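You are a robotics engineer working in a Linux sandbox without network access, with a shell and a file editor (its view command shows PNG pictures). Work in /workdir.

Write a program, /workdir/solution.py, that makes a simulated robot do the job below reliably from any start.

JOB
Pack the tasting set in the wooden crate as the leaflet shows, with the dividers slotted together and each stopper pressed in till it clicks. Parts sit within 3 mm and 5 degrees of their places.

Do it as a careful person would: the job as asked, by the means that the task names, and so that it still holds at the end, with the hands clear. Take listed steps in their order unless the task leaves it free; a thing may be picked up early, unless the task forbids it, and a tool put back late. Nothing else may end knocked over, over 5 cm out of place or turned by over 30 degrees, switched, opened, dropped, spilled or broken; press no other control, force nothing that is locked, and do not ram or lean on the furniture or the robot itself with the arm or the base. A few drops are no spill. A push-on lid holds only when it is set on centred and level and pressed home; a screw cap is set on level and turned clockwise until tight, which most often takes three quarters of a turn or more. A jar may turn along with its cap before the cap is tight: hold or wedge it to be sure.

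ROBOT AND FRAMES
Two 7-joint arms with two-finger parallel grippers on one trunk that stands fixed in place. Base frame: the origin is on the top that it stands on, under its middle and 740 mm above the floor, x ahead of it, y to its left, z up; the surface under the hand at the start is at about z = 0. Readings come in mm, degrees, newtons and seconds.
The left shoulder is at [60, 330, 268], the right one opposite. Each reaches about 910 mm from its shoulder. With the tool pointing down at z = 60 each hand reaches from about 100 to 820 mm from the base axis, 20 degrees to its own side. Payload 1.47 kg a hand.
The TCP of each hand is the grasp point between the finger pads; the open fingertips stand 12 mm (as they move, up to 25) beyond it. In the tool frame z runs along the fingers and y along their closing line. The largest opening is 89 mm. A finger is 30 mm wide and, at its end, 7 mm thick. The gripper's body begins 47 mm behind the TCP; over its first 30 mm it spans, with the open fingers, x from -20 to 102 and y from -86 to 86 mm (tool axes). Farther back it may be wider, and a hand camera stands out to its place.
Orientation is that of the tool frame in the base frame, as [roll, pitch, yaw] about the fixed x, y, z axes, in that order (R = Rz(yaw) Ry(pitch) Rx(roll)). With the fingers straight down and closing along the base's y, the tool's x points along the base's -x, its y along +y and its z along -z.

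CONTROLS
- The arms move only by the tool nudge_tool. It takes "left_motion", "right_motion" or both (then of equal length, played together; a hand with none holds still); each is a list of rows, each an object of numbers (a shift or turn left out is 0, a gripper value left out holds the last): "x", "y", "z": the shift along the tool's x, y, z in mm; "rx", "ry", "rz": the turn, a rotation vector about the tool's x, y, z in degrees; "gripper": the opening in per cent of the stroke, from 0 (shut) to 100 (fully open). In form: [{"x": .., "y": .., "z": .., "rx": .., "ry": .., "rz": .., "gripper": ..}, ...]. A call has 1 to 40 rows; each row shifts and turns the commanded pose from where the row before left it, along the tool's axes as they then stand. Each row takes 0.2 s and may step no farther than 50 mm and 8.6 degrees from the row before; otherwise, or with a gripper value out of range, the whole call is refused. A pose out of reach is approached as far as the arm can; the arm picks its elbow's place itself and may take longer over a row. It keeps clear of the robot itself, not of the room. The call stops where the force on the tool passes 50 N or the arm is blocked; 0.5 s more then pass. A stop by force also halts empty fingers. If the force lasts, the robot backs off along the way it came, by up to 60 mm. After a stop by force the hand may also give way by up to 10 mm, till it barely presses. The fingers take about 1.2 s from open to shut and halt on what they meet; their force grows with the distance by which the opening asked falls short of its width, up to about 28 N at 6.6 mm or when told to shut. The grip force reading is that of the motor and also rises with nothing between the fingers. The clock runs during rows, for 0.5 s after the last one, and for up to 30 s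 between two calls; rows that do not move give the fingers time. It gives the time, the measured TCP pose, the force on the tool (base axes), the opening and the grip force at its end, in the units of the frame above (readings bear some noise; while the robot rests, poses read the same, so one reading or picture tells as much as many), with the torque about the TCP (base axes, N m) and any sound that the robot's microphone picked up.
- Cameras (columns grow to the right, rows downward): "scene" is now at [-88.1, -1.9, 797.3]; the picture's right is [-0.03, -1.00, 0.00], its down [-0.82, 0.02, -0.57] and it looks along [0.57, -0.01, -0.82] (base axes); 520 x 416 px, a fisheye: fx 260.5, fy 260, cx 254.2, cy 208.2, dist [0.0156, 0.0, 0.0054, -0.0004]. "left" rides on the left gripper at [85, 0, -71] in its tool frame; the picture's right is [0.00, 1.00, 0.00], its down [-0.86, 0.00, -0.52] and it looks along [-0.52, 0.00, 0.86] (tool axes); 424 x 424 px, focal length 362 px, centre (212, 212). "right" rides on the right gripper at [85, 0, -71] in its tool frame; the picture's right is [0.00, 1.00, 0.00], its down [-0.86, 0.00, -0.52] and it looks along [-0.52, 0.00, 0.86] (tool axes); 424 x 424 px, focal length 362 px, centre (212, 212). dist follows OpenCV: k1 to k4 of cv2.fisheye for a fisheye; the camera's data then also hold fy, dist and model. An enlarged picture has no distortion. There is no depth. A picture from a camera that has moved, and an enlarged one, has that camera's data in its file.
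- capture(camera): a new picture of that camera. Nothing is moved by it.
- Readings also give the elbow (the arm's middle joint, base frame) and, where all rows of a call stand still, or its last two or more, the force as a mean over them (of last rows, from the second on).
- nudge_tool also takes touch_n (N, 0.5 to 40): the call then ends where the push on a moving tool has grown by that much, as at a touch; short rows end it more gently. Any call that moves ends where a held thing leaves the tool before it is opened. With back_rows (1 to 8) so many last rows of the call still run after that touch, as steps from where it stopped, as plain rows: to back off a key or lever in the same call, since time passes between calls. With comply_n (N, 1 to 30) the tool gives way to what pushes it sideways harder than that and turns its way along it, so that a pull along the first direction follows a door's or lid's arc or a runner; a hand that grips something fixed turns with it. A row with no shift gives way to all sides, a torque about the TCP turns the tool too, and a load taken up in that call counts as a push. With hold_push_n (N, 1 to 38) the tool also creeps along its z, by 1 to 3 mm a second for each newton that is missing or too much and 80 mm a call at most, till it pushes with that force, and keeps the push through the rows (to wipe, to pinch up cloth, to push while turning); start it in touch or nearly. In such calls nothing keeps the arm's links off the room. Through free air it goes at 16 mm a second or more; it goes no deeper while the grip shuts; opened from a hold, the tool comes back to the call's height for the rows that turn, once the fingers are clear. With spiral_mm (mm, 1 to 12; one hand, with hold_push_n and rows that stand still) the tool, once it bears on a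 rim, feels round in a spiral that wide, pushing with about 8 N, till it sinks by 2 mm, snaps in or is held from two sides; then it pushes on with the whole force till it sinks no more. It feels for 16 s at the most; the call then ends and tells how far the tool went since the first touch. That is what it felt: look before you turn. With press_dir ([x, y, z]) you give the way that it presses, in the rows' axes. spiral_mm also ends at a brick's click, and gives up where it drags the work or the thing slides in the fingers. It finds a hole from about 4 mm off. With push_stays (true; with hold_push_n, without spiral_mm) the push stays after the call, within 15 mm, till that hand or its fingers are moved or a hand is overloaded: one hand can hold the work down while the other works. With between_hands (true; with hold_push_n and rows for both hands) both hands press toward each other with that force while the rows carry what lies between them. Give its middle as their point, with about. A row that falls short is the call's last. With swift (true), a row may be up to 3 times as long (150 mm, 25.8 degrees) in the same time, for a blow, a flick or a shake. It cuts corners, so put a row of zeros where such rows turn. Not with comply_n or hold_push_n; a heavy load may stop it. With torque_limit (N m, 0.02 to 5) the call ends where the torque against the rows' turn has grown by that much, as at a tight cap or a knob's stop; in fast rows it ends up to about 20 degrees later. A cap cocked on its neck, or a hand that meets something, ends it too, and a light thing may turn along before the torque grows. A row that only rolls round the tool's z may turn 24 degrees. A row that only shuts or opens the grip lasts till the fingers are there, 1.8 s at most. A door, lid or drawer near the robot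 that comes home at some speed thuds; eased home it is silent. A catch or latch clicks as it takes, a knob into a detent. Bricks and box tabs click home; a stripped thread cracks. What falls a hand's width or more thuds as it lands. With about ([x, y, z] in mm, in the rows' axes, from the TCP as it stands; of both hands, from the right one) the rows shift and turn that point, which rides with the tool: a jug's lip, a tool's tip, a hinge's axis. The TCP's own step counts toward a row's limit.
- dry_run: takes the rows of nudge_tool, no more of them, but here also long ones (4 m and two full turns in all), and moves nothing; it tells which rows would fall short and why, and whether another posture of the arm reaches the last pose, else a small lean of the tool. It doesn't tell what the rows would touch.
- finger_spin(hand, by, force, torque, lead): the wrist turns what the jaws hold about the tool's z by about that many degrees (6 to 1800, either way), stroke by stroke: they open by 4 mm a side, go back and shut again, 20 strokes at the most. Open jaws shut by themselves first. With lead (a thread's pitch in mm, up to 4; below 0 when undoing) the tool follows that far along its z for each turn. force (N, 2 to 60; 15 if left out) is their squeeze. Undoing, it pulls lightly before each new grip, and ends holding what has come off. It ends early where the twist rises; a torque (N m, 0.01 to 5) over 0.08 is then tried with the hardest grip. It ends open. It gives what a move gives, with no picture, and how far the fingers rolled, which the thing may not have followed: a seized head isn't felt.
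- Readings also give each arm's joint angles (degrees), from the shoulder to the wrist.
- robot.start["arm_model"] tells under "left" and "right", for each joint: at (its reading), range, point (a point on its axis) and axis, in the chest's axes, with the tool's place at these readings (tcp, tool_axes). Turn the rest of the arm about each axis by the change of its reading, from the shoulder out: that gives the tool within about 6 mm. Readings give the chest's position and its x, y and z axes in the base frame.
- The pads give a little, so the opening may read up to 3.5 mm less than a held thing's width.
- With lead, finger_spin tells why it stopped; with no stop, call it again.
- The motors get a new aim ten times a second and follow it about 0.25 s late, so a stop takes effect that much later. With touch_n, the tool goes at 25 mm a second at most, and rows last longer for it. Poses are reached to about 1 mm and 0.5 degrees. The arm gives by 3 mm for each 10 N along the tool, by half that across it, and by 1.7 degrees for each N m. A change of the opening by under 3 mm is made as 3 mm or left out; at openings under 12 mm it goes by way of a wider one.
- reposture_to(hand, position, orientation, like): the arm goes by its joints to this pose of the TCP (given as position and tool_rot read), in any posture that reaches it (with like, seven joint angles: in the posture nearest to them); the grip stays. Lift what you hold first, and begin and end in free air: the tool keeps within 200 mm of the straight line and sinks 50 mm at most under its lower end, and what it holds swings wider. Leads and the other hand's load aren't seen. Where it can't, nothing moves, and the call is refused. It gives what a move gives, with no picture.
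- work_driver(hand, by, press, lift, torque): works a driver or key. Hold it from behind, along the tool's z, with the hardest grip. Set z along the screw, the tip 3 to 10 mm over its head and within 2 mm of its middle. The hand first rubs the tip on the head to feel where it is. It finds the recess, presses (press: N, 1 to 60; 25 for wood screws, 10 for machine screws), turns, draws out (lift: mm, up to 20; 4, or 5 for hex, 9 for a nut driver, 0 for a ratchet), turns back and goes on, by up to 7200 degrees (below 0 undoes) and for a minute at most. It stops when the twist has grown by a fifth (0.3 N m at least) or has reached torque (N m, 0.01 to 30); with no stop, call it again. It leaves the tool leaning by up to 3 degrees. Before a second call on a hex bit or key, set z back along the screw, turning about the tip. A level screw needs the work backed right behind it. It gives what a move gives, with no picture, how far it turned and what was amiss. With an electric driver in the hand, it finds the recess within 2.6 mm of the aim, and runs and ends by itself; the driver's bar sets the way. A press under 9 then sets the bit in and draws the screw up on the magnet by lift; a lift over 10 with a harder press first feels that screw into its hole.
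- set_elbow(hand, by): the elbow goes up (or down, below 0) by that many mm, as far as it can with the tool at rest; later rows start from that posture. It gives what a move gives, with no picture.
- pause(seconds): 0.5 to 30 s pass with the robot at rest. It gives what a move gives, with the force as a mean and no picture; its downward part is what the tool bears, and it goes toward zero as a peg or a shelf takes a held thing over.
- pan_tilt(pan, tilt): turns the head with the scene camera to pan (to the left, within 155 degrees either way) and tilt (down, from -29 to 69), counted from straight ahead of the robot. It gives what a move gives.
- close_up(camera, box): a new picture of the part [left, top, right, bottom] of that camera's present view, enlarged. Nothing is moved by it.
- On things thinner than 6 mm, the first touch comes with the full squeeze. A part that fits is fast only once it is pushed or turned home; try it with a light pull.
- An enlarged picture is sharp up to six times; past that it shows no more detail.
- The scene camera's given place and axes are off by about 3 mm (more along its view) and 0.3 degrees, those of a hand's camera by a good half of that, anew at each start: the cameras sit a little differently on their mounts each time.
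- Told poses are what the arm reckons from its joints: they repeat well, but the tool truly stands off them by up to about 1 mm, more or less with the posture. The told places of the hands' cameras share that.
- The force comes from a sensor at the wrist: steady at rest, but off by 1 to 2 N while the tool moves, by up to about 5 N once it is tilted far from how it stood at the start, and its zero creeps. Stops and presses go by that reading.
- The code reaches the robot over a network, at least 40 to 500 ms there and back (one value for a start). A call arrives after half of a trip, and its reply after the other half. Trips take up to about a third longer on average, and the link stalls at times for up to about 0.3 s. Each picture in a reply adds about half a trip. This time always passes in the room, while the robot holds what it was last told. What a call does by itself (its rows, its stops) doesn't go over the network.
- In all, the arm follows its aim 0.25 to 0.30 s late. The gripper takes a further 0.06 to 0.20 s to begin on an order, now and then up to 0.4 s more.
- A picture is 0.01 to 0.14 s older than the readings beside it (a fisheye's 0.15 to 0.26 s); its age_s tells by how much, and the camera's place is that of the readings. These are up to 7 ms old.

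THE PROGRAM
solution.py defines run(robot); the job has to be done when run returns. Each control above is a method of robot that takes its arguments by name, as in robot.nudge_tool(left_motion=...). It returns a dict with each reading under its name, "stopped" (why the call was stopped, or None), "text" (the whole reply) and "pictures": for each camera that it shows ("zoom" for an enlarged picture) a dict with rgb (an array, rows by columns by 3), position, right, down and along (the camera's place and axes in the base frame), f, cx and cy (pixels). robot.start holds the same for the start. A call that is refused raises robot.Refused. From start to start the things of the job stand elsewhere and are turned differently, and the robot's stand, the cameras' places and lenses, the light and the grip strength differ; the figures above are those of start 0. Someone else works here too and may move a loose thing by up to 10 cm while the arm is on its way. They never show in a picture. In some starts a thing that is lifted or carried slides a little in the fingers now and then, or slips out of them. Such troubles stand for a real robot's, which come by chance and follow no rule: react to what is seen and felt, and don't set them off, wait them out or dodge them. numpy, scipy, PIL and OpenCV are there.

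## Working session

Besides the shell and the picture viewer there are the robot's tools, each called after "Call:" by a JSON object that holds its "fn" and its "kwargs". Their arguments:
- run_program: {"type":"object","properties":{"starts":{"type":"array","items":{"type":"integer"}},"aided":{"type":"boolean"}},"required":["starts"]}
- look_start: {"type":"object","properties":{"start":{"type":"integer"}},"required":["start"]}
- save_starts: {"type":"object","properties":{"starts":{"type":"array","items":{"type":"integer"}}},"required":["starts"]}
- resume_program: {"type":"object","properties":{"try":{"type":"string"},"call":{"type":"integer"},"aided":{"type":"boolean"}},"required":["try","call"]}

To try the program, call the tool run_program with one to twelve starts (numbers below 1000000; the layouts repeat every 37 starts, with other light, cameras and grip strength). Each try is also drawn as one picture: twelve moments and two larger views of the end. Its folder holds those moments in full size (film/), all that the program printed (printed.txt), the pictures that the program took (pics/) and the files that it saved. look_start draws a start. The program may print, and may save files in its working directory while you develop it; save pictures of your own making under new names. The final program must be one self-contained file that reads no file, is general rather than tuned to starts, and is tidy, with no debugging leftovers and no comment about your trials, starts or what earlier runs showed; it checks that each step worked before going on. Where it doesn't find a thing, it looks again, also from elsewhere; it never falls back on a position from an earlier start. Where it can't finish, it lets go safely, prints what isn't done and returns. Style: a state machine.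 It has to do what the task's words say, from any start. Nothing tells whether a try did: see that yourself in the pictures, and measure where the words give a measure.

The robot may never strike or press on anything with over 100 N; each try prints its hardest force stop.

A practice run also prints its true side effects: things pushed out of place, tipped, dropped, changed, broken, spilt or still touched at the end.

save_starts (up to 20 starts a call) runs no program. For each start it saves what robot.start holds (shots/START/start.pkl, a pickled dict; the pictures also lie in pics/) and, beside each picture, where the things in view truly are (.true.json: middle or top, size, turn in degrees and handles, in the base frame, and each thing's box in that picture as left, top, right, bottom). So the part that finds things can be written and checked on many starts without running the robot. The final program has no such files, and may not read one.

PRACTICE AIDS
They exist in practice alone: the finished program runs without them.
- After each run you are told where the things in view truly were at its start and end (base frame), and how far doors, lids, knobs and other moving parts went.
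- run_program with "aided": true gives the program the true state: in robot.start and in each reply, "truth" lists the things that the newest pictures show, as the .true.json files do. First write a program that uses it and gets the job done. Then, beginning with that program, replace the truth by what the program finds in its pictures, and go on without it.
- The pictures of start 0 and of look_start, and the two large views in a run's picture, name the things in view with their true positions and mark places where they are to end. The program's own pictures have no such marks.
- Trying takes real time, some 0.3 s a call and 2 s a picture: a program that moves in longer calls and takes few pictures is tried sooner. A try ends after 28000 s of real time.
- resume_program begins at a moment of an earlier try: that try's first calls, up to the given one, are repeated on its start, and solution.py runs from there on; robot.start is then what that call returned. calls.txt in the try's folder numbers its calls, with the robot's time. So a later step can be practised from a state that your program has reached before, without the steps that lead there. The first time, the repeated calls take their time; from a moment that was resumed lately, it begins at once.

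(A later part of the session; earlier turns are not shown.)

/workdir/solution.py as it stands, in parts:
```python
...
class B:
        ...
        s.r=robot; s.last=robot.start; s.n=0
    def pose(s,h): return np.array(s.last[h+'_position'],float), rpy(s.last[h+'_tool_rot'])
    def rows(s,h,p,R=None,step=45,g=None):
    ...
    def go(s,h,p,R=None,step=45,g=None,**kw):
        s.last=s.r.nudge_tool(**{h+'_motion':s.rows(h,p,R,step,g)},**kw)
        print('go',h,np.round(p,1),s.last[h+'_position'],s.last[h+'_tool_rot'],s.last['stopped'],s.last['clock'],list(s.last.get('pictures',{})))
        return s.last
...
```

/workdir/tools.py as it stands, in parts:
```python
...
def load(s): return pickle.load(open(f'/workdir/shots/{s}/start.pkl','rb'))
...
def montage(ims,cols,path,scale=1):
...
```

View /workdir/tmp/m.png

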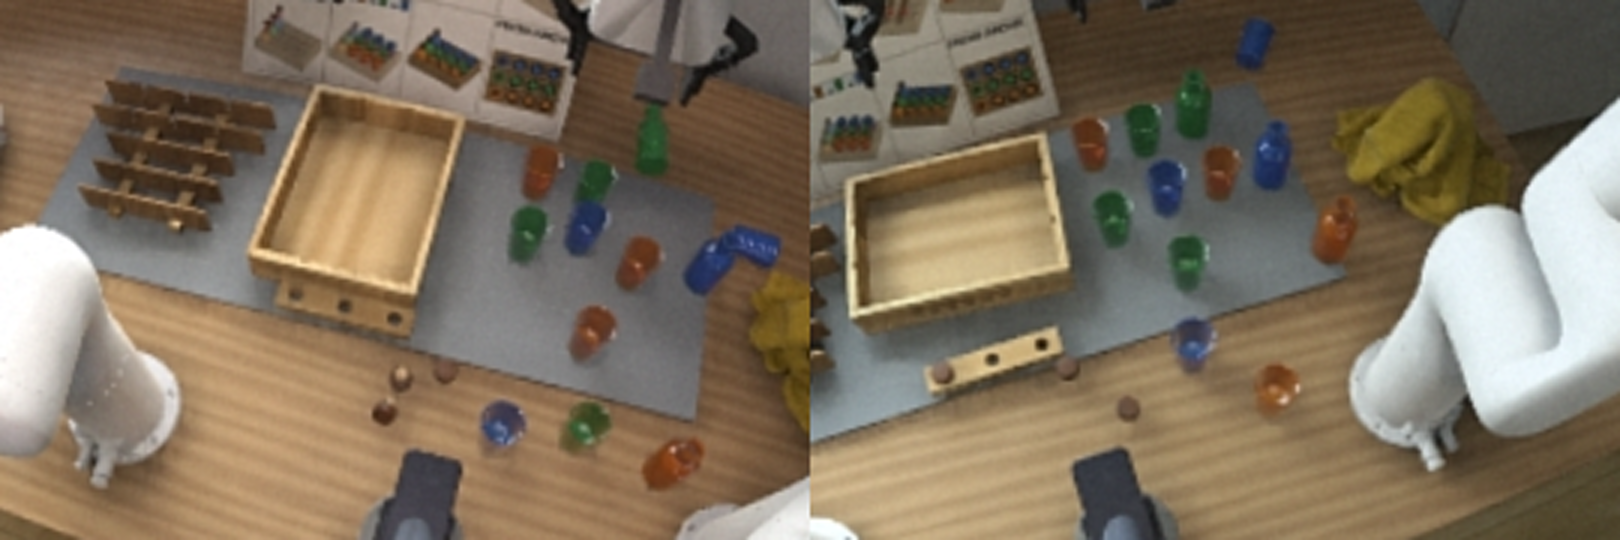

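```bash
cd /workdir; cat > base.py <<'E'
import numpy as np, cv2, pickle, math, time
from scipy.spatial.transform import Rotation as Rot
np.set_printoptions(precision=1,suppress=True,linewidth=170)
def rpy(a): return Rot.from_euler('xyz',a,degrees=True).as_matrix()
def rz(a): return Rot.from_euler('z',a,degrees=True).as_matrix()
def ry(a): return Rot.from_euler('y',a,degrees=True).as_matrix()
def down(yaw=0,lean=0):
    return rz(yaw)@ry(lean)@np.diag([-1.,1,-1])
def project(cam,P):
    P=np.asarray(P,float)
    R=np.array([cam['right'],cam['down'],cam['along']]); q=(P-np.array(cam['position']))@R.T
    x,y,z=q[...,0],q[...,1],q[...,2]
    if cam.get('model')=='fisheye':
        r=np.hypot(x,y); th=np.arctan2(r,z); k=cam['dist']
        td=th*(1+k[0]*th**2+k[1]*th**4+k[2]*th**6+k[3]*th**8); s=td/np.maximum(r,1e-9)
        return np.stack([cam['cx']+cam['f']*x*s,cam['cy']+cam['fy']*y*s],-1)
    return np.stack([cam['cx']+cam['f']*x/z,cam['cy']+cam['f']*y/z],-1)
class B:
    def __init__(s,robot):
        s.r=robot; s.last=robot.start; s.cmd={h:s.pose(h) for h in ('left','right')}; s.shots={}
    def pose(s,h): return np.array(s.last[h+'_position'],float), rpy(s.last[h+'_tool_rot'])
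    def rows(s,h,p,R=None,step=45,g=None):
        p0,R0=s.cmd[h]; p=np.array(p,float); R=R0 if R is None else R
        rv=Rot.from_matrix(R0.T@R).as_rotvec()
        n=max(1,math.ceil(np.linalg.norm(p-p0)/step),math.ceil(np.degrees(np.linalg.norm(rv))/8))
        out=[]
        for i in range(n):
            Ri=R0@Rot.from_rotvec(rv*i/n).as_matrix()
            d=Ri.T@(p-p0)/n; w=np.degrees(rv)/n
            r=dict(x=d[0],y=d[1],z=d[2],rx=w[0],ry=w[1],rz=w[2])
            r={k:float(v) for k,v in r.items()}
            if g is not None: r['gripper']=g
            out.append(r)
        return out,R
    def show(s,h,tag):
        L=s.last; print(tag,h,L[h+'_position'],L[h+'_tool_rot'],'F',L[h+'_wrist_force'],'gap',L[h+'_finger_gap'],L[h+'_finger_force'],'q',L[h+'_joint angles'],'|',L['stopped'],L['clock'],[l for l in L['text'].split('\n') if not l.startswith(('left_','right_','chest','clock','head','left joints','right joints'))])
    def go(s,h,p,R=None,step=45,g=None,still=2,**kw):
        rows,R=s.rows(h,p,R,step,g)
        s.last=s.r.nudge_tool(**{h+'_motion':rows+[{}]*still},**kw)
        s.cmd[h]=(np.array(p,float),R)
        s.show(h,'go %s'%np.array(p,float))
        if s.last['stopped']: s.sync(h)
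        return s.last
    def sync(s,h):
        s.last=s.r.pause(seconds=0.5); s.cmd[h]=s.pose(h); s.show(h,'  sync')
    def grip(s,h,g):
        s.last=s.r.nudge_tool(**{h+'_motion':[{'gripper':g},{},{}]}); s.show(h,'grip %s'%g)
    def rep(s,h,p,R,like=None):
        kw={} if like is None else dict(like=list(map(float,like)))
        s.last=s.r.reposture_to(hand=h,position=list(map(float,p)),orientation=list(map(float,Rot.from_matrix(R).as_euler('xyz',degrees=True))),**kw)
        s.show(h,'rep'); s.sync(h)
    def keep(s,name,r):
        cam=dict(list(r['pictures'].values())[0]); cam['truth']=r.get('truth'); cam['state']={k:v for k,v in s.last.items() if k not in('pictures','text','truth')}
        s.shots[name]=cam; pickle.dump(cam,open(name+'.pkl','wb')); return cam
    def cap(s,c,name): return s.keep(name,s.r.capture(camera=c))
    def handcam(s,h):
        p,R=s.pose(h)
        return dict(position=p+R@[85,0,-71],right=R@[0,1,0],down=R@[-.8557,0,-.5174],along=R@[-.5174,0,.8557],f=s.r.start['pictures'][h]['f'],cx=212,cy=212)
    def zoom(s,c,P,half,name,cam=None):
        cam=cam or s.handcam(c); u,v=project(cam,P); d=np.linalg.norm(np.array(P)-cam['position']); w=half*cam['f']/d
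        return s.keep(name,s.r.close_up(camera=c,box=[float(u-w),float(v-w),float(u+w),float(v+w)]))
    def aim(s,h,P,dist,yaw,elev):
        """put the hand's camera dist from P, looking along yaw, down by elev; tool is 31 deg steeper"""
        R=down(yaw,elev-58.84); a=R@[-.5174,0,.8557]
        s.go(h,np.array(P)-a*dist-R@[85,0,-71],R)
E
cat base.py > solution.py; cat >> solution.py <<'E'
def run(robot):
    b=B(robot)
    b.go('right',[330,-420,300],down(0))
    # crate, dividers
    b.aim('left',[355,398,40],260,0,59); b.cap('left','div'); b.zoom('left',[355,398+57,40],35,'div_slot'); b.zoom('left',[355,398-105,35],35,'div_end'); b.zoom('left',[275,390-28,25],35,'sdiv_slot'); b.zoom('left',[275,390-75,30],35,'sdiv_end')
    b.aim('left',[315,130,61],330,0,85); b.cap('left','crate'); b.zoom('left',[315+28,130+115,61],25,'groove'); b.zoom('left',[315-88,130+118,61],25,'corner')
    b.aim('left',[315,130,61],300,90,60); b.cap('left','crate2'); b.zoom('left',[315,130+115,40],50,'groove2')
    b.go('left',[400,200,300],down(0))
    b.aim('right',[394,-42,39],220,0,55); b.cap('right','gl'); b.zoom('right',[394,-42,39],45,'glass')
    b.aim('right',[383,-264,57],250,-30,40); b.cap('right','bo'); b.zoom('right',[383,-264,57],60,'bottle')
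    b.go('right',[330,-200,300],down(0))
    b.aim('right',[165,30,20],260,90,45); b.cap('right','st'); b.zoom('right',[165,30,20],70,'stop')
    b.go('right',[330,-200,300],down(0))
    # gripper from the side
    b.go('left',[420,0,300],down(90))
    b.aim('right',[420,0,330],300,90,5); 
    for g in (100,50,0):
        b.grip('left',g); b.zoom('right',[420,0,350],110,'gr%d'%g)
    b.go('left',[420,0,300],down(180)); b.zoom('right',[420,0,400],160,'grside')
    print(robot.dry_run(right_motion=[{'z':900}])['text'])
    print(robot.dry_run(right_motion=[{'z':10}]))
E
```

```text
(no output)
```

Call:
{"fn": "run_program", "kwargs": {"starts": [0], "aided": true}}

```text
start 0: the program crashed; ended at 44 s after 36 calls; force stops 0; side effects: none; picture: runs/006_start0/film.png
truly, at the start (base frame, mm): wooden crate middle [315.0, 130.0, 35.0], turned -90.0 degrees; long divider middle [355.0, 398.0, 32.0], turned -90.0 degrees; long divider middle [395.0, 398.0, 32.0], turned -90.0 degrees; short divider middle [235.0, 390.0, 32.0], turned -90.0 degrees; short divider middle [275.0, 390.0, 32.0], turned -90.0 degrees; short divider middle [315.0, 390.0, 32.0], turned -90.0 degrees; blue bottle middle [309.0, -264.0, 57.0], turned 121.0 degrees; blue shot glass middle [180.0, -100.0, 39.0], turned -58.0 degrees; blue shot glass middle [272.0, -108.0, 39.0], turned -18.0 degrees; blue shot glass middle [363.0, -172.0, 39.0], turned -92.0 degrees; green bottle middle [383.0, -264.0, 57.0], turned -152.0 degrees; green shot glass middle [77.0, -59.0, 30.0], turned 83.0 degrees; green shot glass middle [314.0, -35.0, 39.0], turned 107.0 degrees; green shot glass middle [394.0, -106.0, 39.0], turned 90.0 degrees; orange bottle middle [232.0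, -249.0, 57.0], turned -92.0 degrees; orange shot glass middle [394.0, -42.0, 39.0], turned 90.0 degrees
truly, at the end (base frame, mm): wooden crate middle [315.0, 130.0, 35.0], turned -90.0 degrees; long divider middle [355.0, 398.0, 32.0], turned -90.0 degrees; long divider middle [395.0, 398.0, 32.0], turned -90.0 degrees; short divider middle [235.0, 390.0, 32.0], turned -90.0 degrees; short divider middle [275.0, 390.0, 32.0], turned -90.0 degrees; short divider middle [315.0, 390.0, 32.0], turned -90.0 degrees; blue bottle middle [309.0, -264.0, 57.0], turned 121.0 degrees; blue shot glass middle [180.0, -100.0, 39.0], turned -58.0 degrees; blue shot glass middle [272.0, -108.0, 39.0], turned -18.0 degrees; blue shot glass middle [363.0, -172.0, 39.0], turned -92.0 degrees; green bottle middle [383.0, -264.0, 57.0], turned -152.0 degrees; green shot glass middle [77.0, -59.0, 30.0], turned 83.0 degrees; green shot glass middle [314.0, -35.0, 39.0], turned 107.0 degrees; green shot glass middle [394.0, -106.0, 39.0], turned 90.0 degrees; orange bottle middle [232.0, -249.0, 57.0], turned -92.0 degrees; orange shot glass middle [394.0, -42.0, 39.0], turned 90.0 degrees
00.2, 300.1] [-179.9, 0.2, 180.0] F [-0.3, 0.0, -0.2] gap 88.8 0.1 q [61.5, -40.6, -25.9, 136.1, -16.9, 81.9, -136.4] | None 21.7 []
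go [165.  -54.3 155.2] right [164.9, -54.6, 155.8] [-179.8, 14.0, -89.9] F [-0.5, 0.2, 0.3] gap 88.8 0.1 q [108.7, -55.7, -46.9, 165.6, -43.7, 52.2, -171.5] | None 25.1 []
go [ 330. -200.  300.] right [330.0, -200.3, 300.3] [179.9, 0.0, 179.9] F [0.2, 0.3, 0.0] gap 88.8 0.0 q [79.2, -48.0, -36.8, 135.0, -26.4, 87.0, -125.8] | None 28.9 []
go [420.   0. 300.] left [420.2, -0.3, 299.7] [179.8, 0.1, -90.2] F [-0.4, -0.2, 0.6] gap 88.8 0.1 q [82.1, 2.7, -40.6, 102.7, 1.9, 75.5, -49.1] | None 32.2 []
go [ 420.  -191.4  382.9] right [404.7, -191.4, 369.5] [170.9, 44.9, -111.4] F [-1.0, 0.7, 0.3] gap 88.8 0.1 q [125.7, -115.6, -32.7, 130.6, -64.9, 103.7, -175.5] | None 35.2 ['right hand out of reach, approached as far as the arm can: row 12 (row 12: joint 2, 7 at its end (1 is at the shoulder); short by 9.0 mm and 8.0 degrees)']
grip 100 left [420.2, -0.0, 299.6] [179.8, 0.1, -90.2] F [-0.1, -0.1, 0.2] gap 88.8 0.1 q [82.1, 2.6, -40.6, 102.7, 1.9, 75.5, -49.1] | None 36.4 []
grip 50 left [420.2, -0.0, 299.6] [179.8, 0.1, -90.2] F [-0.3, 0.0, 0.3] gap 44.4 0.1 q [82.1, 2.6, -40.6, 102.7, 1.9, 75.5, -49.1] | None 38.7 []
grip 0 left [420.2, -0.0, 299.6] [179.8, 0.1, -90.2] F [-0.1, -0.1, 0.3] gap 0.0 20.9 q [82.1, 2.6, -40.6, 102.7, 1.9, 75.5, -49.1] | None 40.6 []
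go [420.   0. 300.] left [420.2, -0.1, 299.3] [179.9, 0.2, 0.1] F [-0.5, 0.0, 0.4] gap 0.0 19.9 q [79.9, 2.4, -38.3, 102.9, 1.8, 75.3, 41.3] | None 44.1 []
Traceback (most recent call last):
  File "solution.py", line 84, in run
    b.go('left',[420,0,300],down(180)); b.zoom('right',[420,0,400],160,'grside')
                                        ~~~~~~^^^^^^^^^^^^^^^^^^^^^^^^^^^^^^^^^^
  File "solution.py", line 61, in zoom
    return s.keep(name,s.r.close_up(camera=c,box=[float(u-w),float(v-w),float(u+w),float(v+w)]))
                       ~~~~~~~~~~~~^^^^^^^^^^^^^^^^^^^^^^^^^^^^^^^^^^^^^^^^^^^^^^^^^^^^^^^^^^^^
Refused: 450.5017735880032 is not a number from 0 to 424
```

```bash
cd /workdir; cat >> tools.py <<'E'
def P(run,n): return pickle.load(open(f'/workdir/runs/{run}/{n}.pkl','rb'))
def ray(cam,uv):
    uv=np.asarray(uv,float)
    return np.array(cam['along'])+((uv[...,0:1]-cam['cx'])*np.array(cam['right'])+(uv[...,1:2]-cam['cy'])*np.array(cam['down']))/cam['f']
def hit(cam,uv,val,ax=2):
    d=ray(cam,uv); o=np.array(cam['position']); return o+d*((val-o[ax])/d[...,ax:ax+1])
def plane(cam,o,u,v,a0,a1,b0,b1,res,grid=5):
    "picture resampled on a plane: columns along u from a0, rows along v from b1 down; with grid ticks"
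    A,Bv=np.meshgrid(np.arange(a0,a1,res),np.arange(b1,b0,-res))
    uv=project(cam,np.array(o,float)+A[...,None]*np.array(u,float)+Bv[...,None]*np.array(v,float)).astype(np.float32)
    im=cv2.remap(cam['rgb'],uv[...,0],uv[...,1],cv2.INTER_CUBIC).copy()
    im=(255*(im/255.)**0.75).astype(np.uint8)
    if grid:
        for a in np.arange(np.ceil(a0/grid)*grid,a1,grid):
            for b in np.arange(np.ceil(b0/grid)*grid,b1,grid):
                cv2.circle(im,(int(round((a-a0)/res)),int(round((b1-b)/res))),1,(255,255,0),-1)
            if a%(2*grid)==0: cv2.putText(im,'%d'%a,(int((a-a0)/res)-8,12),0,.4,(0,255,255),1)
        for b in np.arange(np.ceil(b0/grid)*grid,b1,grid):
            if b%(2*grid)==0: cv2.putText(im,'%d'%b,(0,int((b1-b)/res)+4),0,.4,(0,255,255),1)
    return im
E
python3 -c "
from tools import *
r='006_start0'
montage([P(r,n)['rgb'] for n in ['div_slot','div_end','sdiv_slot','sdiv_end','groove','corner','crate2','groove2','glass','bottle','stop','gr50']],4,'tmp/m.png',1)
"; cut -c1-230 runs/006_start0/printed.txt | head -12
```

```text
go [ 330. -420.  300.] right [330.0, -419.5, 300.0] [-179.9, -0.1, 179.9] F [0.3, 0.3, -0.2] gap 88.8 0.0 q [40.1, -54.1, -37.6, 136.4, -29.7, 91.2, -164.7] | None 2.6 []
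go [305.9 398.  191.6] left [305.6, 397.9, 191.7] [-180.0, 0.0, -180.0] F [-0.3, -0.4, 0.7] gap 88.8 0.1 q [50.6, -73.6, -50.3, 154.4, -47.6, 90.6, -148.8] | None 4.4 []
go [331.2 130.  288.5] left [331.2, 129.8, 289.2] [-179.9, -25.8, 179.9] F [-0.2, 0.2, -0.1] gap 88.8 0.1 q [100.5, -22.8, -62.6, 115.9, -2.7, 94.5, -136.5] | None 7.2 []
go [315.   63.6 248.1] left [315.4, 63.1, 248.0] [-180.0, -1.0, -90.1] F [-0.1, 0.2, 0.1] gap 88.8 0.1 q [73.0, -22.9, -24.0, 134.3, -9.3, 66.2, -35.7] | None 10.8 []
go [400. 200. 300.] left [400.1, 200.2, 300.0] [179.8, 0.0, -180.0] F [0.0, 0.0, 0.0] gap 88.8 0.0 q [85.0, -38.2, -48.2, 125.4, -27.8, 83.3, -132.7] | None 14.4 []
go [357.4 -42.  154.1] right [357.5, -42.1, 154.1] [-180.0, 3.6, -179.8] F [0.0, 0.1, -0.2] gap 88.8 0.1 q [65.4, -7.0, -20.1, 137.9, -6.8, 46.4, -130.1] | None 17.4 []
go [ 306.7 -219.9  177.9] right [306.7, -220.1, 177.8] [179.9, 19.0, 150.1] F [0.1, 0.2, -0.5] gap 88.8 0.1 q [47.4, -47.8, -10.7, 165.7, -30.6, 58.4, -94.8] | None 19.5 []
go [ 330. -200.  300.] right [330.2, -200.2, 300.1] [-179.9, 0.2, 180.0] F [-0.3, 0.0, -0.2] gap 88.8 0.1 q [61.5, -40.6, -25.9, 136.1, -16.9, 81.9, -136.4] | None 21.7 []
go [165.  -54.3 155.2] right [164.9, -54.6, 155.8] [-179.8, 14.0, -89.9] F [-0.5, 0.2, 0.3] gap 88.8 0.1 q [108.7, -55.7, -46.9, 165.6, -43.7, 52.2, -171.5] | None 25.1 []
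go [ 330. -200.  300.] right [330.0, -200.3, 300.3] [179.9, 0.0, 179.9] F [0.2, 0.3, 0.0] gap 88.8 0.0 q [79.2, -48.0, -36.8, 135.0, -26.4, 87.0, -125.8] | None 28.9 []
go [420.   0. 300.] left [420.2, -0.3, 299.7] [179.8, 0.1, -90.2] F [-0.4, -0.2, 0.6] gap 88.8 0.1 q [82.1, 2.7, -40.6, 102.7, 1.9, 75.5, -49.1] | None 32.2 []
go [ 420.  -191.4  382.9] right [404.7, -191.4, 369.5] [170.9, 44.9, -111.4] F [-1.0, 0.7, 0.3] gap 88.8 0.1 q [125.7, -115.6, -32.7, 130.6, -64.9, 103.7, -175.5] | None 35.2 ['right hand out of reach, approached as far as the arm
```

View /workdir/tmp/m.png

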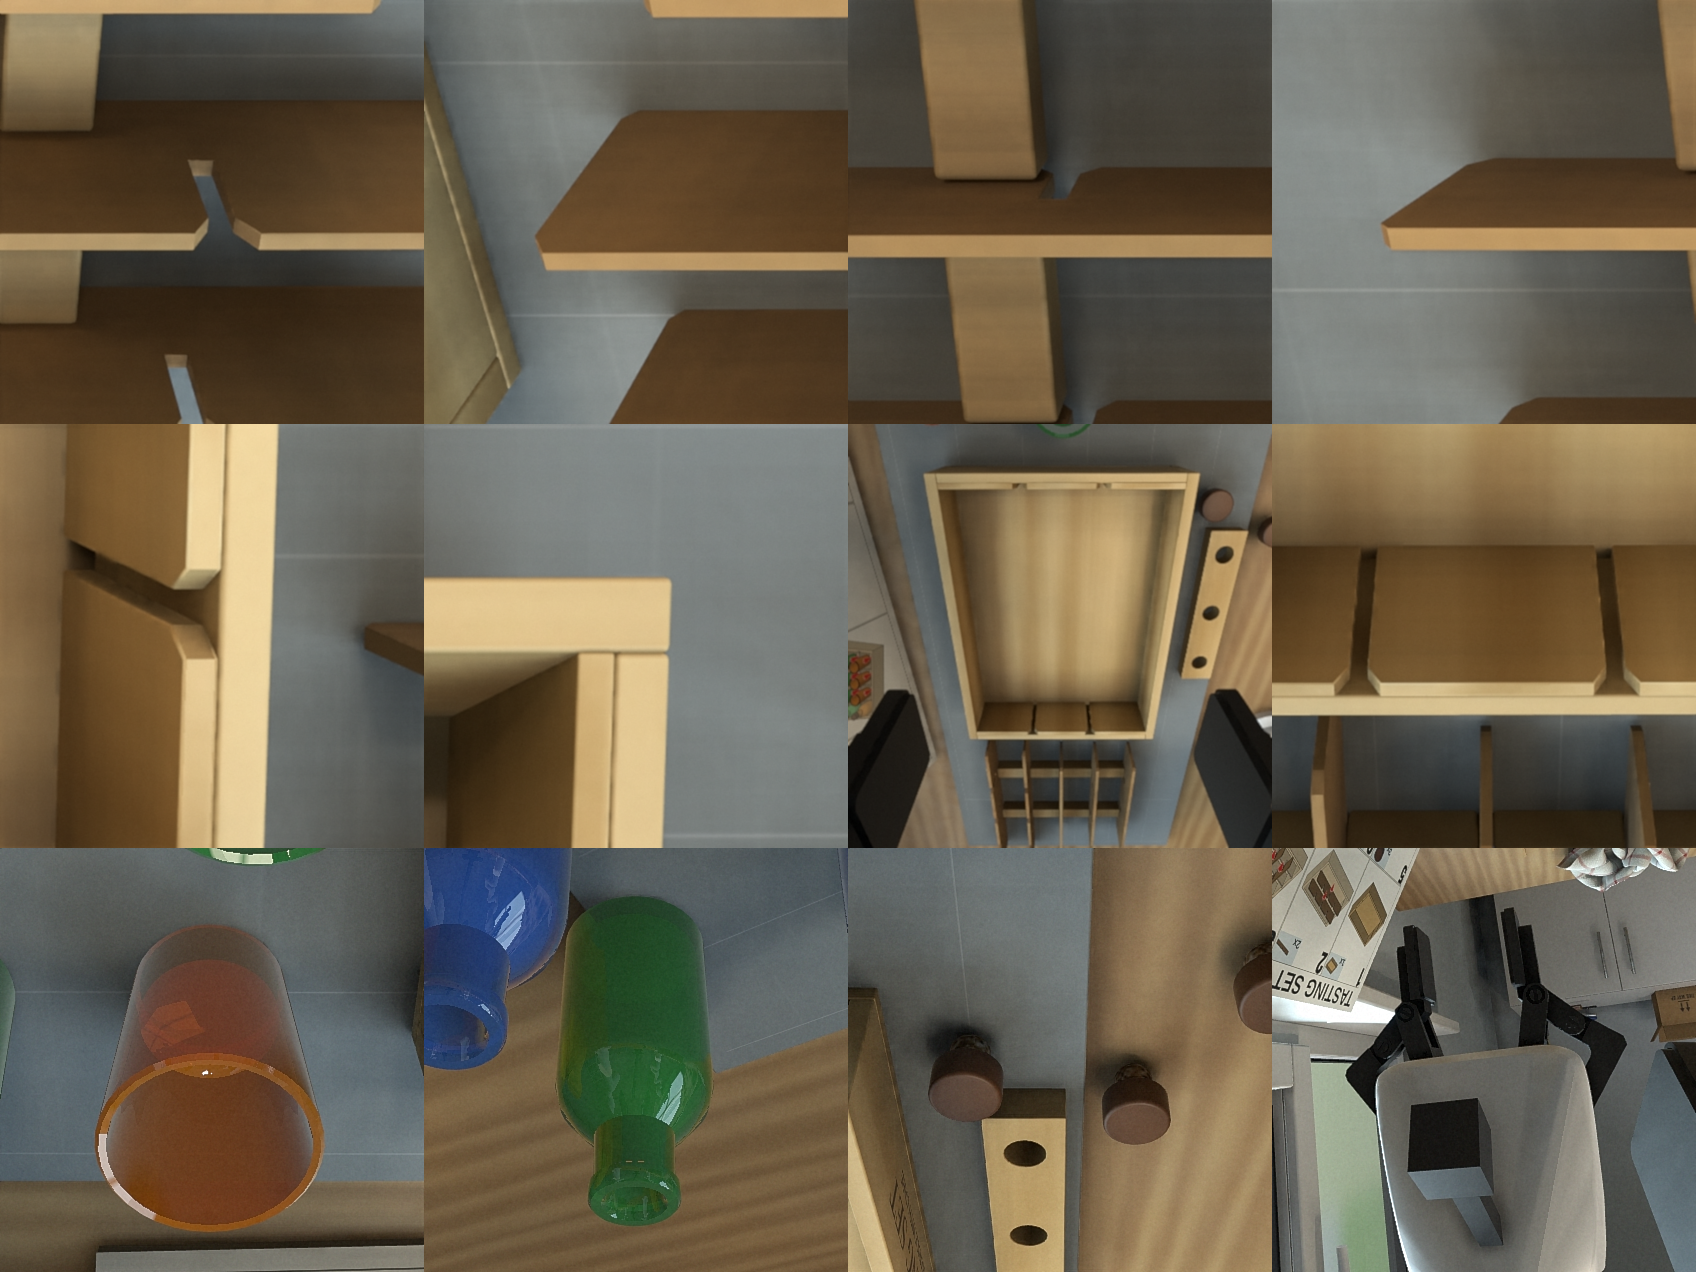

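```bash
cd /workdir; python3 -c "
from tools import *
r='006_start0'
X,Y,Z=np.eye(3)
def side(n,c,h,res,hw=30):
    cam=P(r,n); d=np.array(c)-cam['position']; d[2]=0; d/=np.linalg.norm(d)
    return plane(cam,c,np.cross(d,Z),Z,-hw,hw,-8,h,res)
ims=[plane(P(r,'div_slot'),[353.5,398,9],Y,Z,30,85,-5,50,.12),
plane(P(r,'div_end'),[353.5,398,9],Y,Z,-130,-75,-5,50,.12),
plane(P(r,'sdiv_end'),[273.5,390,9],Y,Z,-100,-45,-5,50,.12),
plane(P(r,'groove'),[315,130,61],X,Y,10,50,92,132,.087),
plane(P(r,'corner'),[315,130,61],X,Y,-105,-65,92,132,.087),
plane(P(r,'groove2'),[315,130+112.5,9],X,Z,-40,40,-10,70,.174),
plane(P(r,'sdiv_slot'),[273.5,390,9],Y,Z,-55,0,-5,50,.12),
plane(P(r,'crate'),[315,130,61],X,Y,-140,140,-140,140,.61,20)]
montage(ims,4,'tmp/m.png',1)
for n in ('stop','st'): print([(t['name'],t['centre'],t['size'],t['foot_top_z'],t['yaw']) for t in P(r,n)['truth'] ])
"
```

```text
[('wooden crate', [315.0, 130.0, 35.0], [245.0, 184.0, 52.0], [9.0, 61.0], -90.0), ('long divider', [355.0, 398.0, 32.0], [231.0, 3.0, 45.0], [9.0, 54.0], -90.0), ('long divider', [395.0, 398.0, 32.0], [231.0, 3.0, 45.0], [9.0, 54.0], -90.0), ('short divider', [235.0, 390.0, 32.0], [166.0, 3.0, 45.0], [9.0, 54.0], -90.0), ('short divider', [275.0, 390.0, 32.0], [166.0, 3.0, 45.0], [9.0, 54.0], -90.0), ('short divider', [315.0, 390.0, 32.0], [166.0, 3.0, 45.0], [9.0, 54.0], -90.0), ('blue bottle', [309.0, -264.0, 57.0], [44.0, 44.0, 95.0], [9.0, 104.0], 121.0), ('blue shot glass', [180.0, -100.0, 39.0], [44.0, 42.0, 60.0], [9.0, 69.0], -58.0), ('blue shot glass', [272.0, -108.0, 39.0], [44.0, 42.0, 60.0], [9.0, 69.0], -18.0), ('blue shot glass', [363.0, -172.0, 39.0], [44.0, 42.0, 60.0], [9.0, 69.0], -92.0), ('green bottle', [383.0, -264.0, 57.0], [44.0, 44.0, 95.0], [9.0, 104.0], -152.0), ('green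 shot glass', [77.0, -59.0, 30.0], [44.0, 42.0, 60.0], [0.0, 60.0], 83.0), ('green shot glass', [314.0, -35.0, 39.0], [44.0, 42.0, 60.0], [9.0, 69.0], 107.0), ('green shot glass', [394.0, -106.0, 39.0], [44.0, 42.0, 60.0], [9.0, 69.0], 90.0), ('orange bottle', [232.0, -249.0, 57.0], [44.0, 44.0, 95.0], [9.0, 104.0], -92.0), ('orange shot glass', [394.0, -42.0, 39.0], [44.0, 42.0, 60.0], [9.0, 69.0], 90.0)]
[('wooden crate', [315.0, 130.0, 35.0], [245.0, 184.0, 52.0], [9.0, 61.0], -90.0), ('long divider', [355.0, 398.0, 32.0], [231.0, 3.0, 45.0], [9.0, 54.0], -90.0), ('long divider', [395.0, 398.0, 32.0], [231.0, 3.0, 45.0], [9.0, 54.0], -90.0), ('short divider', [235.0, 390.0, 32.0], [166.0, 3.0, 45.0], [9.0, 54.0], -90.0), ('short divider', [275.0, 390.0, 32.0], [166.0, 3.0, 45.0], [9.0, 54.0], -90.0), ('short divider', [315.0, 390.0, 32.0], [166.0, 3.0, 45.0], [9.0, 54.0], -90.0), ('blue bottle', [309.0, -264.0, 57.0], [44.0, 44.0, 95.0], [9.0, 104.0], 121.0), ('blue shot glass', [180.0, -100.0, 39.0], [44.0, 42.0, 60.0], [9.0, 69.0], -58.0), ('blue shot glass', [272.0, -108.0, 39.0], [44.0, 42.0, 60.0], [9.0, 69.0], -18.0), ('blue shot glass', [363.0, -172.0, 39.0], [44.0, 42.0, 60.0], [9.0, 69.0], -92.0), ('green bottle', [383.0, -264.0, 57.0], [44.0, 44.0, 95.0], [9.0, 104.0], -152.0), ('green shot glass', [77.0, -59.0, 30.0], [44.0, 42.0, 60.0], [0.0, 60.0], 83.0), ('green shot glass', [314.0, -35.0, 39.0], [44.0, 42.0, 60.0], [9.0, 69.0], 107.0), ('green shot glass', [394.0, -106.0, 39.0], [44.0, 42.0, 60.0], [9.0, 69.0], 90.0), ('orange bottle', [232.0, -249.0, 57.0], [44.0, 44.0, 95.0], [9.0, 104.0], -92.0), ('orange shot glass', [394.0, -42.0, 39.0], [44.0, 42.0, 60.0], [9.0, 69.0], 90.0)]
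```

View /workdir/tmp/m.png

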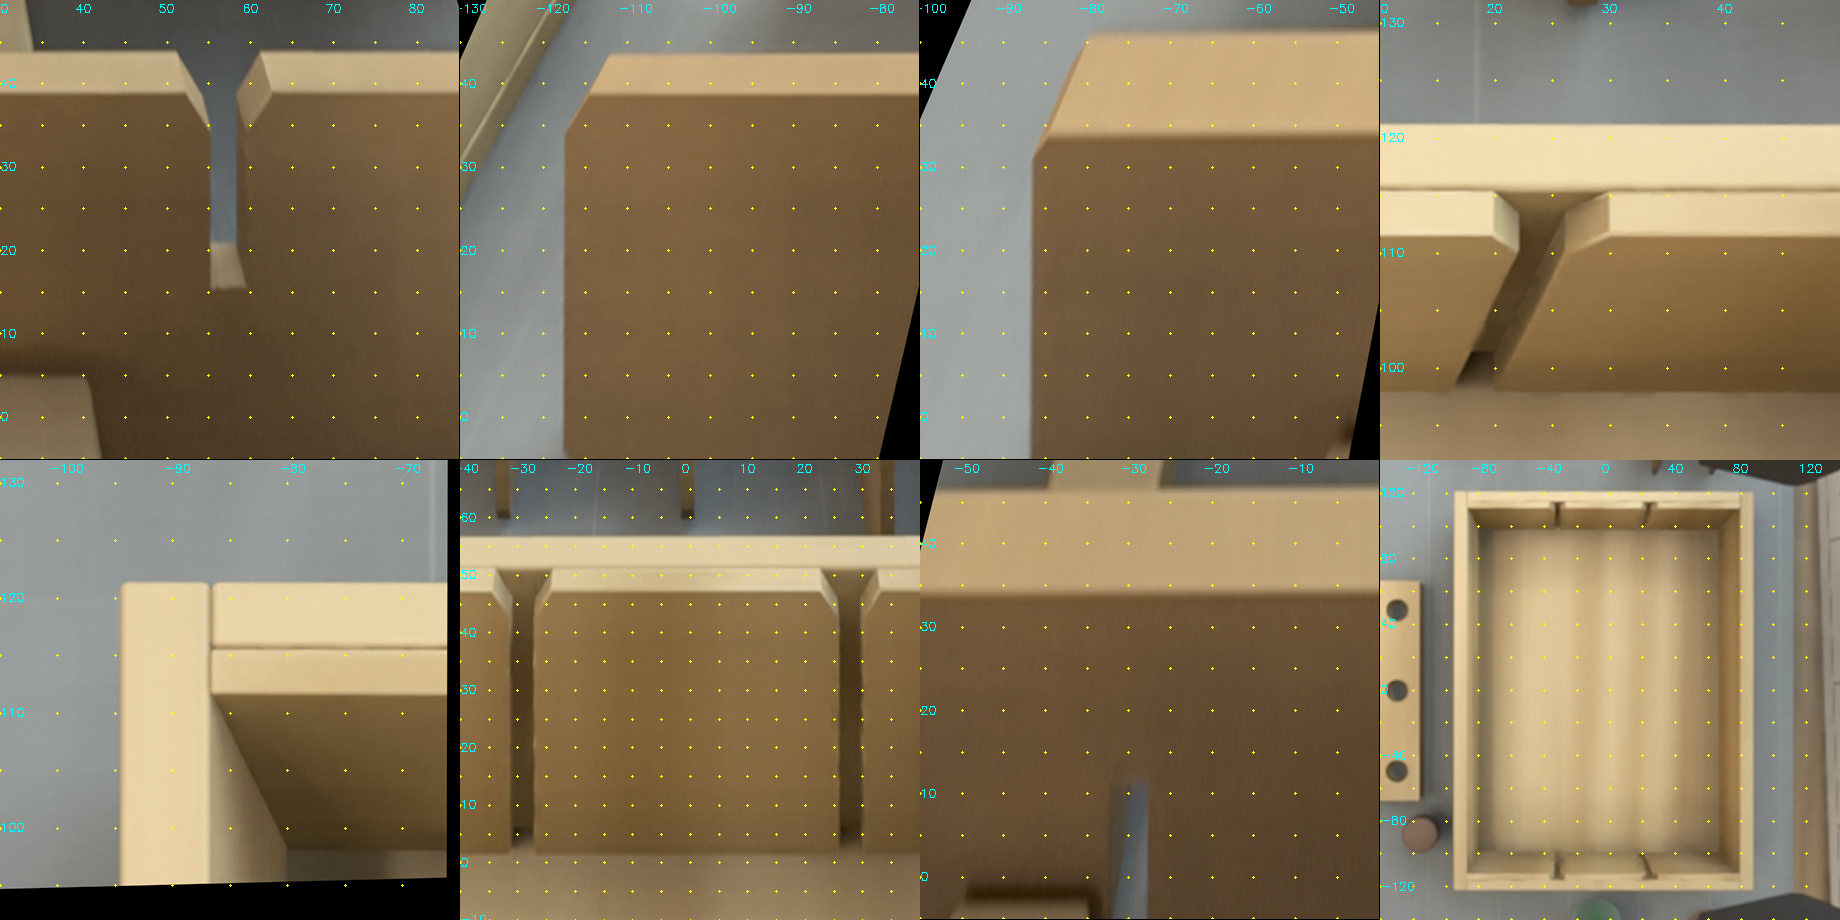

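```bash
cd /workdir
cat base.py > solution.py; cat >> solution.py <<'E'
def run(robot):
    b=B(robot)
    b.go('right',[330,-300,300],down(0))
    # fingers in own camera
    for g in (100,50,25,0):
        b.grip('right',g); b.cap('right','own%d'%g)
    b.keep('ownz',robot.close_up(camera='right',box=[130,230,294,394]))
    b.grip('right',100)
    b.keep('ownz2',robot.close_up(camera='right',box=[0,240,120,360]))
    # gripper from the scene camera, held level
    b.go('left',[400,150,450],down(0)); 
    b.go('left',[500,100,560],down(0,-80))
    b.go('left',[500,100,560],down(0,-80)@rz(-180))
    robot.pan_tilt(pan=10,tilt=30); cam=b.cap('scene','sc')
    p,R=b.cmd['left']
    a=p-R[:,2]*60-cam['position']; a/=np.linalg.norm(a)
    z=np.cross(a,[0,0,1]); z/=np.linalg.norm(z)
    b.go('left',[400,100,500],down(0))
    Rg=np.column_stack([a,np.cross(z,a),z])
    b.rep('left',[400,-20,520],Rg)
    for g in (100,50,0):
        b.grip('left',g); b.zoom('scene',np.array([400,-20,520])-z*40,110,'gr%d'%g,cam)
    b.go('left',[400,-20,520],Rg@rz(90)); b.zoom('scene',np.array([400,-20,520])-z*100,170,'grside',cam)
    b.zoom('scene',np.array([400,100,520]),350,'arm',cam)
    print(robot.dry_run(right_motion=[{'z':-900}]))
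    print(robot.dry_run(right_motion=[{'z':10}]))
    b.go('right',[200,-420,300],down(-90))
    b.go('right',[330,-420,300],down(-180))
    b.go('left',[400,300,400],Rg)
    b.aim('right',[180,-100,39],240,-180,22); b.zoom('right',[180,-100,39],50,'glass'); b.zoom('right',[232,-249,57],60,'bottle') if 0 else 0
    b.aim('right',[383,-264,57],300,-170,25); b.zoom('right',[383,-264,57],60,'bottle')
E
sed -i "s/box=\[float(u-w),float(v-w),float(u+w),float(v+w)\]/box=[max(0.,float(u-w)),max(0.,float(v-w)),min(520. if c=='scene' else 424.,float(u+w)),min(416. if c=='scene' else 424.,float(v+w))]/" base.py solution.py
sed -i "/b.aim('right',\[180,-100,39\]/d; /b.aim('right',\[383,-264,57\],300/d; /b.go('right',\[200,-420,300\]/d; /b.go('right',\[330,-420,300\],down(-180))/d" solution.py
python3 -c "
from tools import *
r='006_start0'
X,Y,Z=np.eye(3)
def axisview(n,c,h,res,hw=30):
    cam=P(r,n); d=np.array(c)-cam['position']; d[2]=0; d/=np.linalg.norm(d)
    return plane(cam,c,np.cross(d,Z),Z,-hw,hw,-30,h,res)
cam=P(r,'stop'); c=hit(cam,[118,243],39); print(c,hit(cam,[288,265],30))
c2=hit(cam,[288,265],30)
montage([axisview('glass',[394,-42,9],100,.2,40),axisview('bottle',[383,-264,9],110,.2,40),axisview('stop',[c2[0],c2[1],0],50,.12,25)],3,'tmp/m.png',1)
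"
```

```text
[193.59502492  23.13828764  39.        ] [139.43126402  43.51973053  30.        ]
```

Call:
{"fn": "run_program", "kwargs": {"starts": [0]}}

```text
start 0: the program ran to its end; ended at 46 s after 32 calls; force stops 0; side effects: none; picture: runs/007_start0/film.png
truly, at the start (base frame, mm): wooden crate middle [315.0, 130.0, 35.0], turned -90.0 degrees; long divider middle [355.0, 398.0, 32.0], turned -90.0 degrees; long divider middle [395.0, 398.0, 32.0], turned -90.0 degrees; short divider middle [235.0, 390.0, 32.0], turned -90.0 degrees; short divider middle [275.0, 390.0, 32.0], turned -90.0 degrees; short divider middle [315.0, 390.0, 32.0], turned -90.0 degrees; blue bottle middle [309.0, -264.0, 57.0], turned 121.0 degrees; blue shot glass middle [180.0, -100.0, 39.0], turned -58.0 degrees; blue shot glass middle [272.0, -108.0, 39.0], turned -18.0 degrees; blue shot glass middle [363.0, -172.0, 39.0], turned -92.0 degrees; green bottle middle [383.0, -264.0, 57.0], turned -152.0 degrees; green shot glass middle [77.0, -59.0, 30.0], turned 83.0 degrees; green shot glass middle [314.0, -35.0, 39.0], turned 107.0 degrees; green shot glass middle [394.0, -106.0, 39.0], turned 90.0 degrees; orange bottle middle [232.0, -249.0, 57.0], turned -92.0 degrees; orange shot glass middle [394.0, -42.0, 39.0], turned 90.0 degrees
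truly, at the end (base frame, mm): wooden crate middle [315.0, 130.0, 35.0], turned -90.0 degrees; long divider middle [355.0, 398.0, 32.0], turned -90.0 degrees; long divider middle [395.0, 398.0, 32.0], turned -90.0 degrees; short divider middle [235.0, 390.0, 32.0], turned -90.0 degrees; short divider middle [275.0, 390.0, 32.0], turned -90.0 degrees; short divider middle [315.0, 390.0, 32.0], turned -90.0 degrees; blue bottle middle [309.0, -264.0, 57.0], turned 121.0 degrees; blue shot glass middle [180.0, -100.0, 39.0], turned -58.0 degrees; blue shot glass middle [272.0, -108.0, 39.0], turned -18.0 degrees; blue shot glass middle [363.0, -172.0, 39.0], turned -92.0 degrees; green bottle middle [383.0, -264.0, 57.0], turned -152.0 degrees; green shot glass middle [77.0, -59.0, 30.0], turned 83.0 degrees; green shot glass middle [314.0, -35.0, 39.0], turned 107.0 degrees; green shot glass middle [394.0, -106.0, 39.0], turned 90.0 degrees; orange bottle middle [232.0, -249.0, 57.0], turned -92.0 degrees; orange shot glass middle [394.0, -42.0, 39.0], turned 90.0 degrees
2, 299.5] [-179.9, -0.1, 179.9] F [0.2, 0.0, 0.3] gap 0.0 20.7 q [35.4, -44.8, -20.2, 139.7, -14.3, 83.6, -157.5] | None 8.9 []
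grip 100 right [330.2, -300.4, 300.1] [-179.8, -0.1, 179.9] F [-0.1, 0.5, -0.1] gap 88.5 0.1 q [35.4, -44.8, -20.2, 139.6, -14.3, 83.7, -157.5] | None 11.4 []
go [400. 150. 450.] left [399.5, 149.7, 450.1] [-180.0, 0.0, 179.9] F [-0.3, -0.2, 0.1] gap 88.8 0.1 q [92.7, -23.1, -46.8, 93.4, -17.1, 102.4, -135.6] | None 13.7 []
go [500. 100. 560.] left [499.7, 100.0, 560.5] [-178.7, 79.9, -178.7] F [-0.1, 0.0, 0.3] gap 88.8 0.1 q [74.4, -33.4, -22.8, 124.0, -92.0, 55.8, -93.4] | None 16.9 []
go [500. 100. 560.] left [500.0, 100.2, 560.5] [-179.7, -80.0, -0.1] F [0.1, -0.3, 0.2] gap 88.8 0.0 q [77.3, -34.0, -24.4, 124.0, -93.0, 57.5, 86.3] | None 22.5 []
go [400. 100. 500.] left [399.9, 100.6, 500.3] [179.8, 0.1, 179.9] F [-0.3, -0.1, 0.4] gap 88.8 0.1 q [146.0, -39.2, -60.4, 71.2, -41.2, 123.1, -113.3] | None 29.5 []
rep left [400.2, -20.2, 519.2] [90.1, 27.0, 9.5] F [0.2, -0.4, 0.1] gap 88.8 0.1 q [47.7, -29.8, -14.4, 132.3, 96.0, 45.3, 8.2] | None 33.0 []
  sync left [400.2, -20.3, 519.6] [90.1, 26.8, 9.5] F [-0.4, -0.3, 0.2] gap 88.8 0.0 q [47.7, -29.8, -14.4, 132.3, 96.0, 45.2, 8.2] | None 34.0 []
grip 100 left [400.1, -20.3, 519.6] [90.1, 26.8, 9.5] F [-0.5, -0.2, 0.2] gap 88.8 0.0 q [47.7, -29.8, -14.4, 132.3, 96.0, 45.2, 8.2] | None 35.2 []
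grip 50 left [400.1, -20.3, 519.6] [90.1, 26.8, 9.5] F [-0.5, -0.3, 0.3] gap 44.1 0.0 q [47.7, -29.8, -14.4, 132.3, 96.0, 45.2, 8.2] | None 37.0 []
grip 0 left [400.2, -20.3, 519.5] [90.1, 26.8, 9.5] F [-0.3, -0.3, 0.2] gap 0.0 15.1 q [47.7, -29.8, -14.4, 132.3, 96.0, 45.2, 8.2] | None 38.9 []
go [400. -20. 520.] left [399.8, -20.0, 520.1] [89.9, -62.9, 9.2] F [-0.3, -0.2, -0.2] gap 0.0 15.3 q [43.1, -29.2, -11.4, 132.3, 96.9, 47.9, -81.2] | None 42.4 []
{'stopped': None, 'text': 'right hand would fall short: row 1 (row 1: joint 7 at its end (1 is at the shoulder); short by 560.0 mm and 0.0 degrees; no clear posture reaches the last pose from here)', 'right hand would fall short': 'row 1 (row 1: joint 7 at its end (1 is at the shoulder); short by 560.0 mm and 0.0 degrees; no clear posture reaches the last pose from here)', 'pictures': {}}
{'stopped': None, 'text': 'every row is in reach', 'every row is in reach': '', 'pictures': {}}
go [400. 300. 400.] left [399.9, 299.2, 399.7] [89.7, 27.0, 9.1] F [-0.4, -0.5, 0.2] gap 0.0 14.8 q [27.9, -29.0, -58.1, 137.8, 60.7, 93.1, -1.5] | None 46.0 []
```

View /workdir/tmp/m.png

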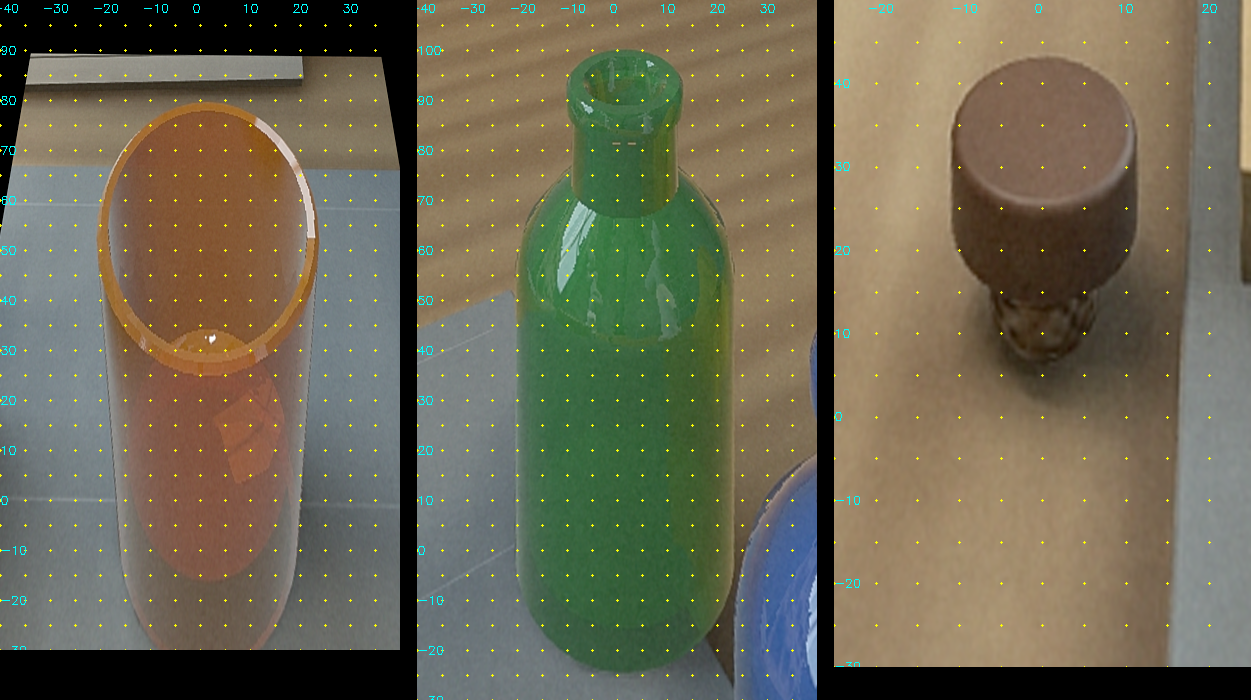

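```bash
cd /workdir; python3 -c "
from tools import *
from base import rpy
r='007_start0'
def g(n,ax,w,l,res,grid):
    cam=P(r,n); s=cam['state']; R=rpy(s['left_tool_rot'])
    return plane(cam,s['left_position'],R[:,ax],-R[:,2],-w,w,-35,l,res,grid)
ims=[g(n,1,100,130,.33,10) for n in ('gr100','gr50','gr0')]+[g('grside',0,150,240,.5,20),P(r,'arm')['rgb'],np.vstack([np.hstack([P(r,'own50')['rgb'][::2,::2],P(r,'own0')['rgb'][::2,::2]]),np.hstack([P(r,'ownz')['rgb'][::2,::2],P(r,'ownz2')['rgb'][::2,::2]])])]
montage(ims,3,'tmp/m.png',1)
"
```

```text
(no output)
```

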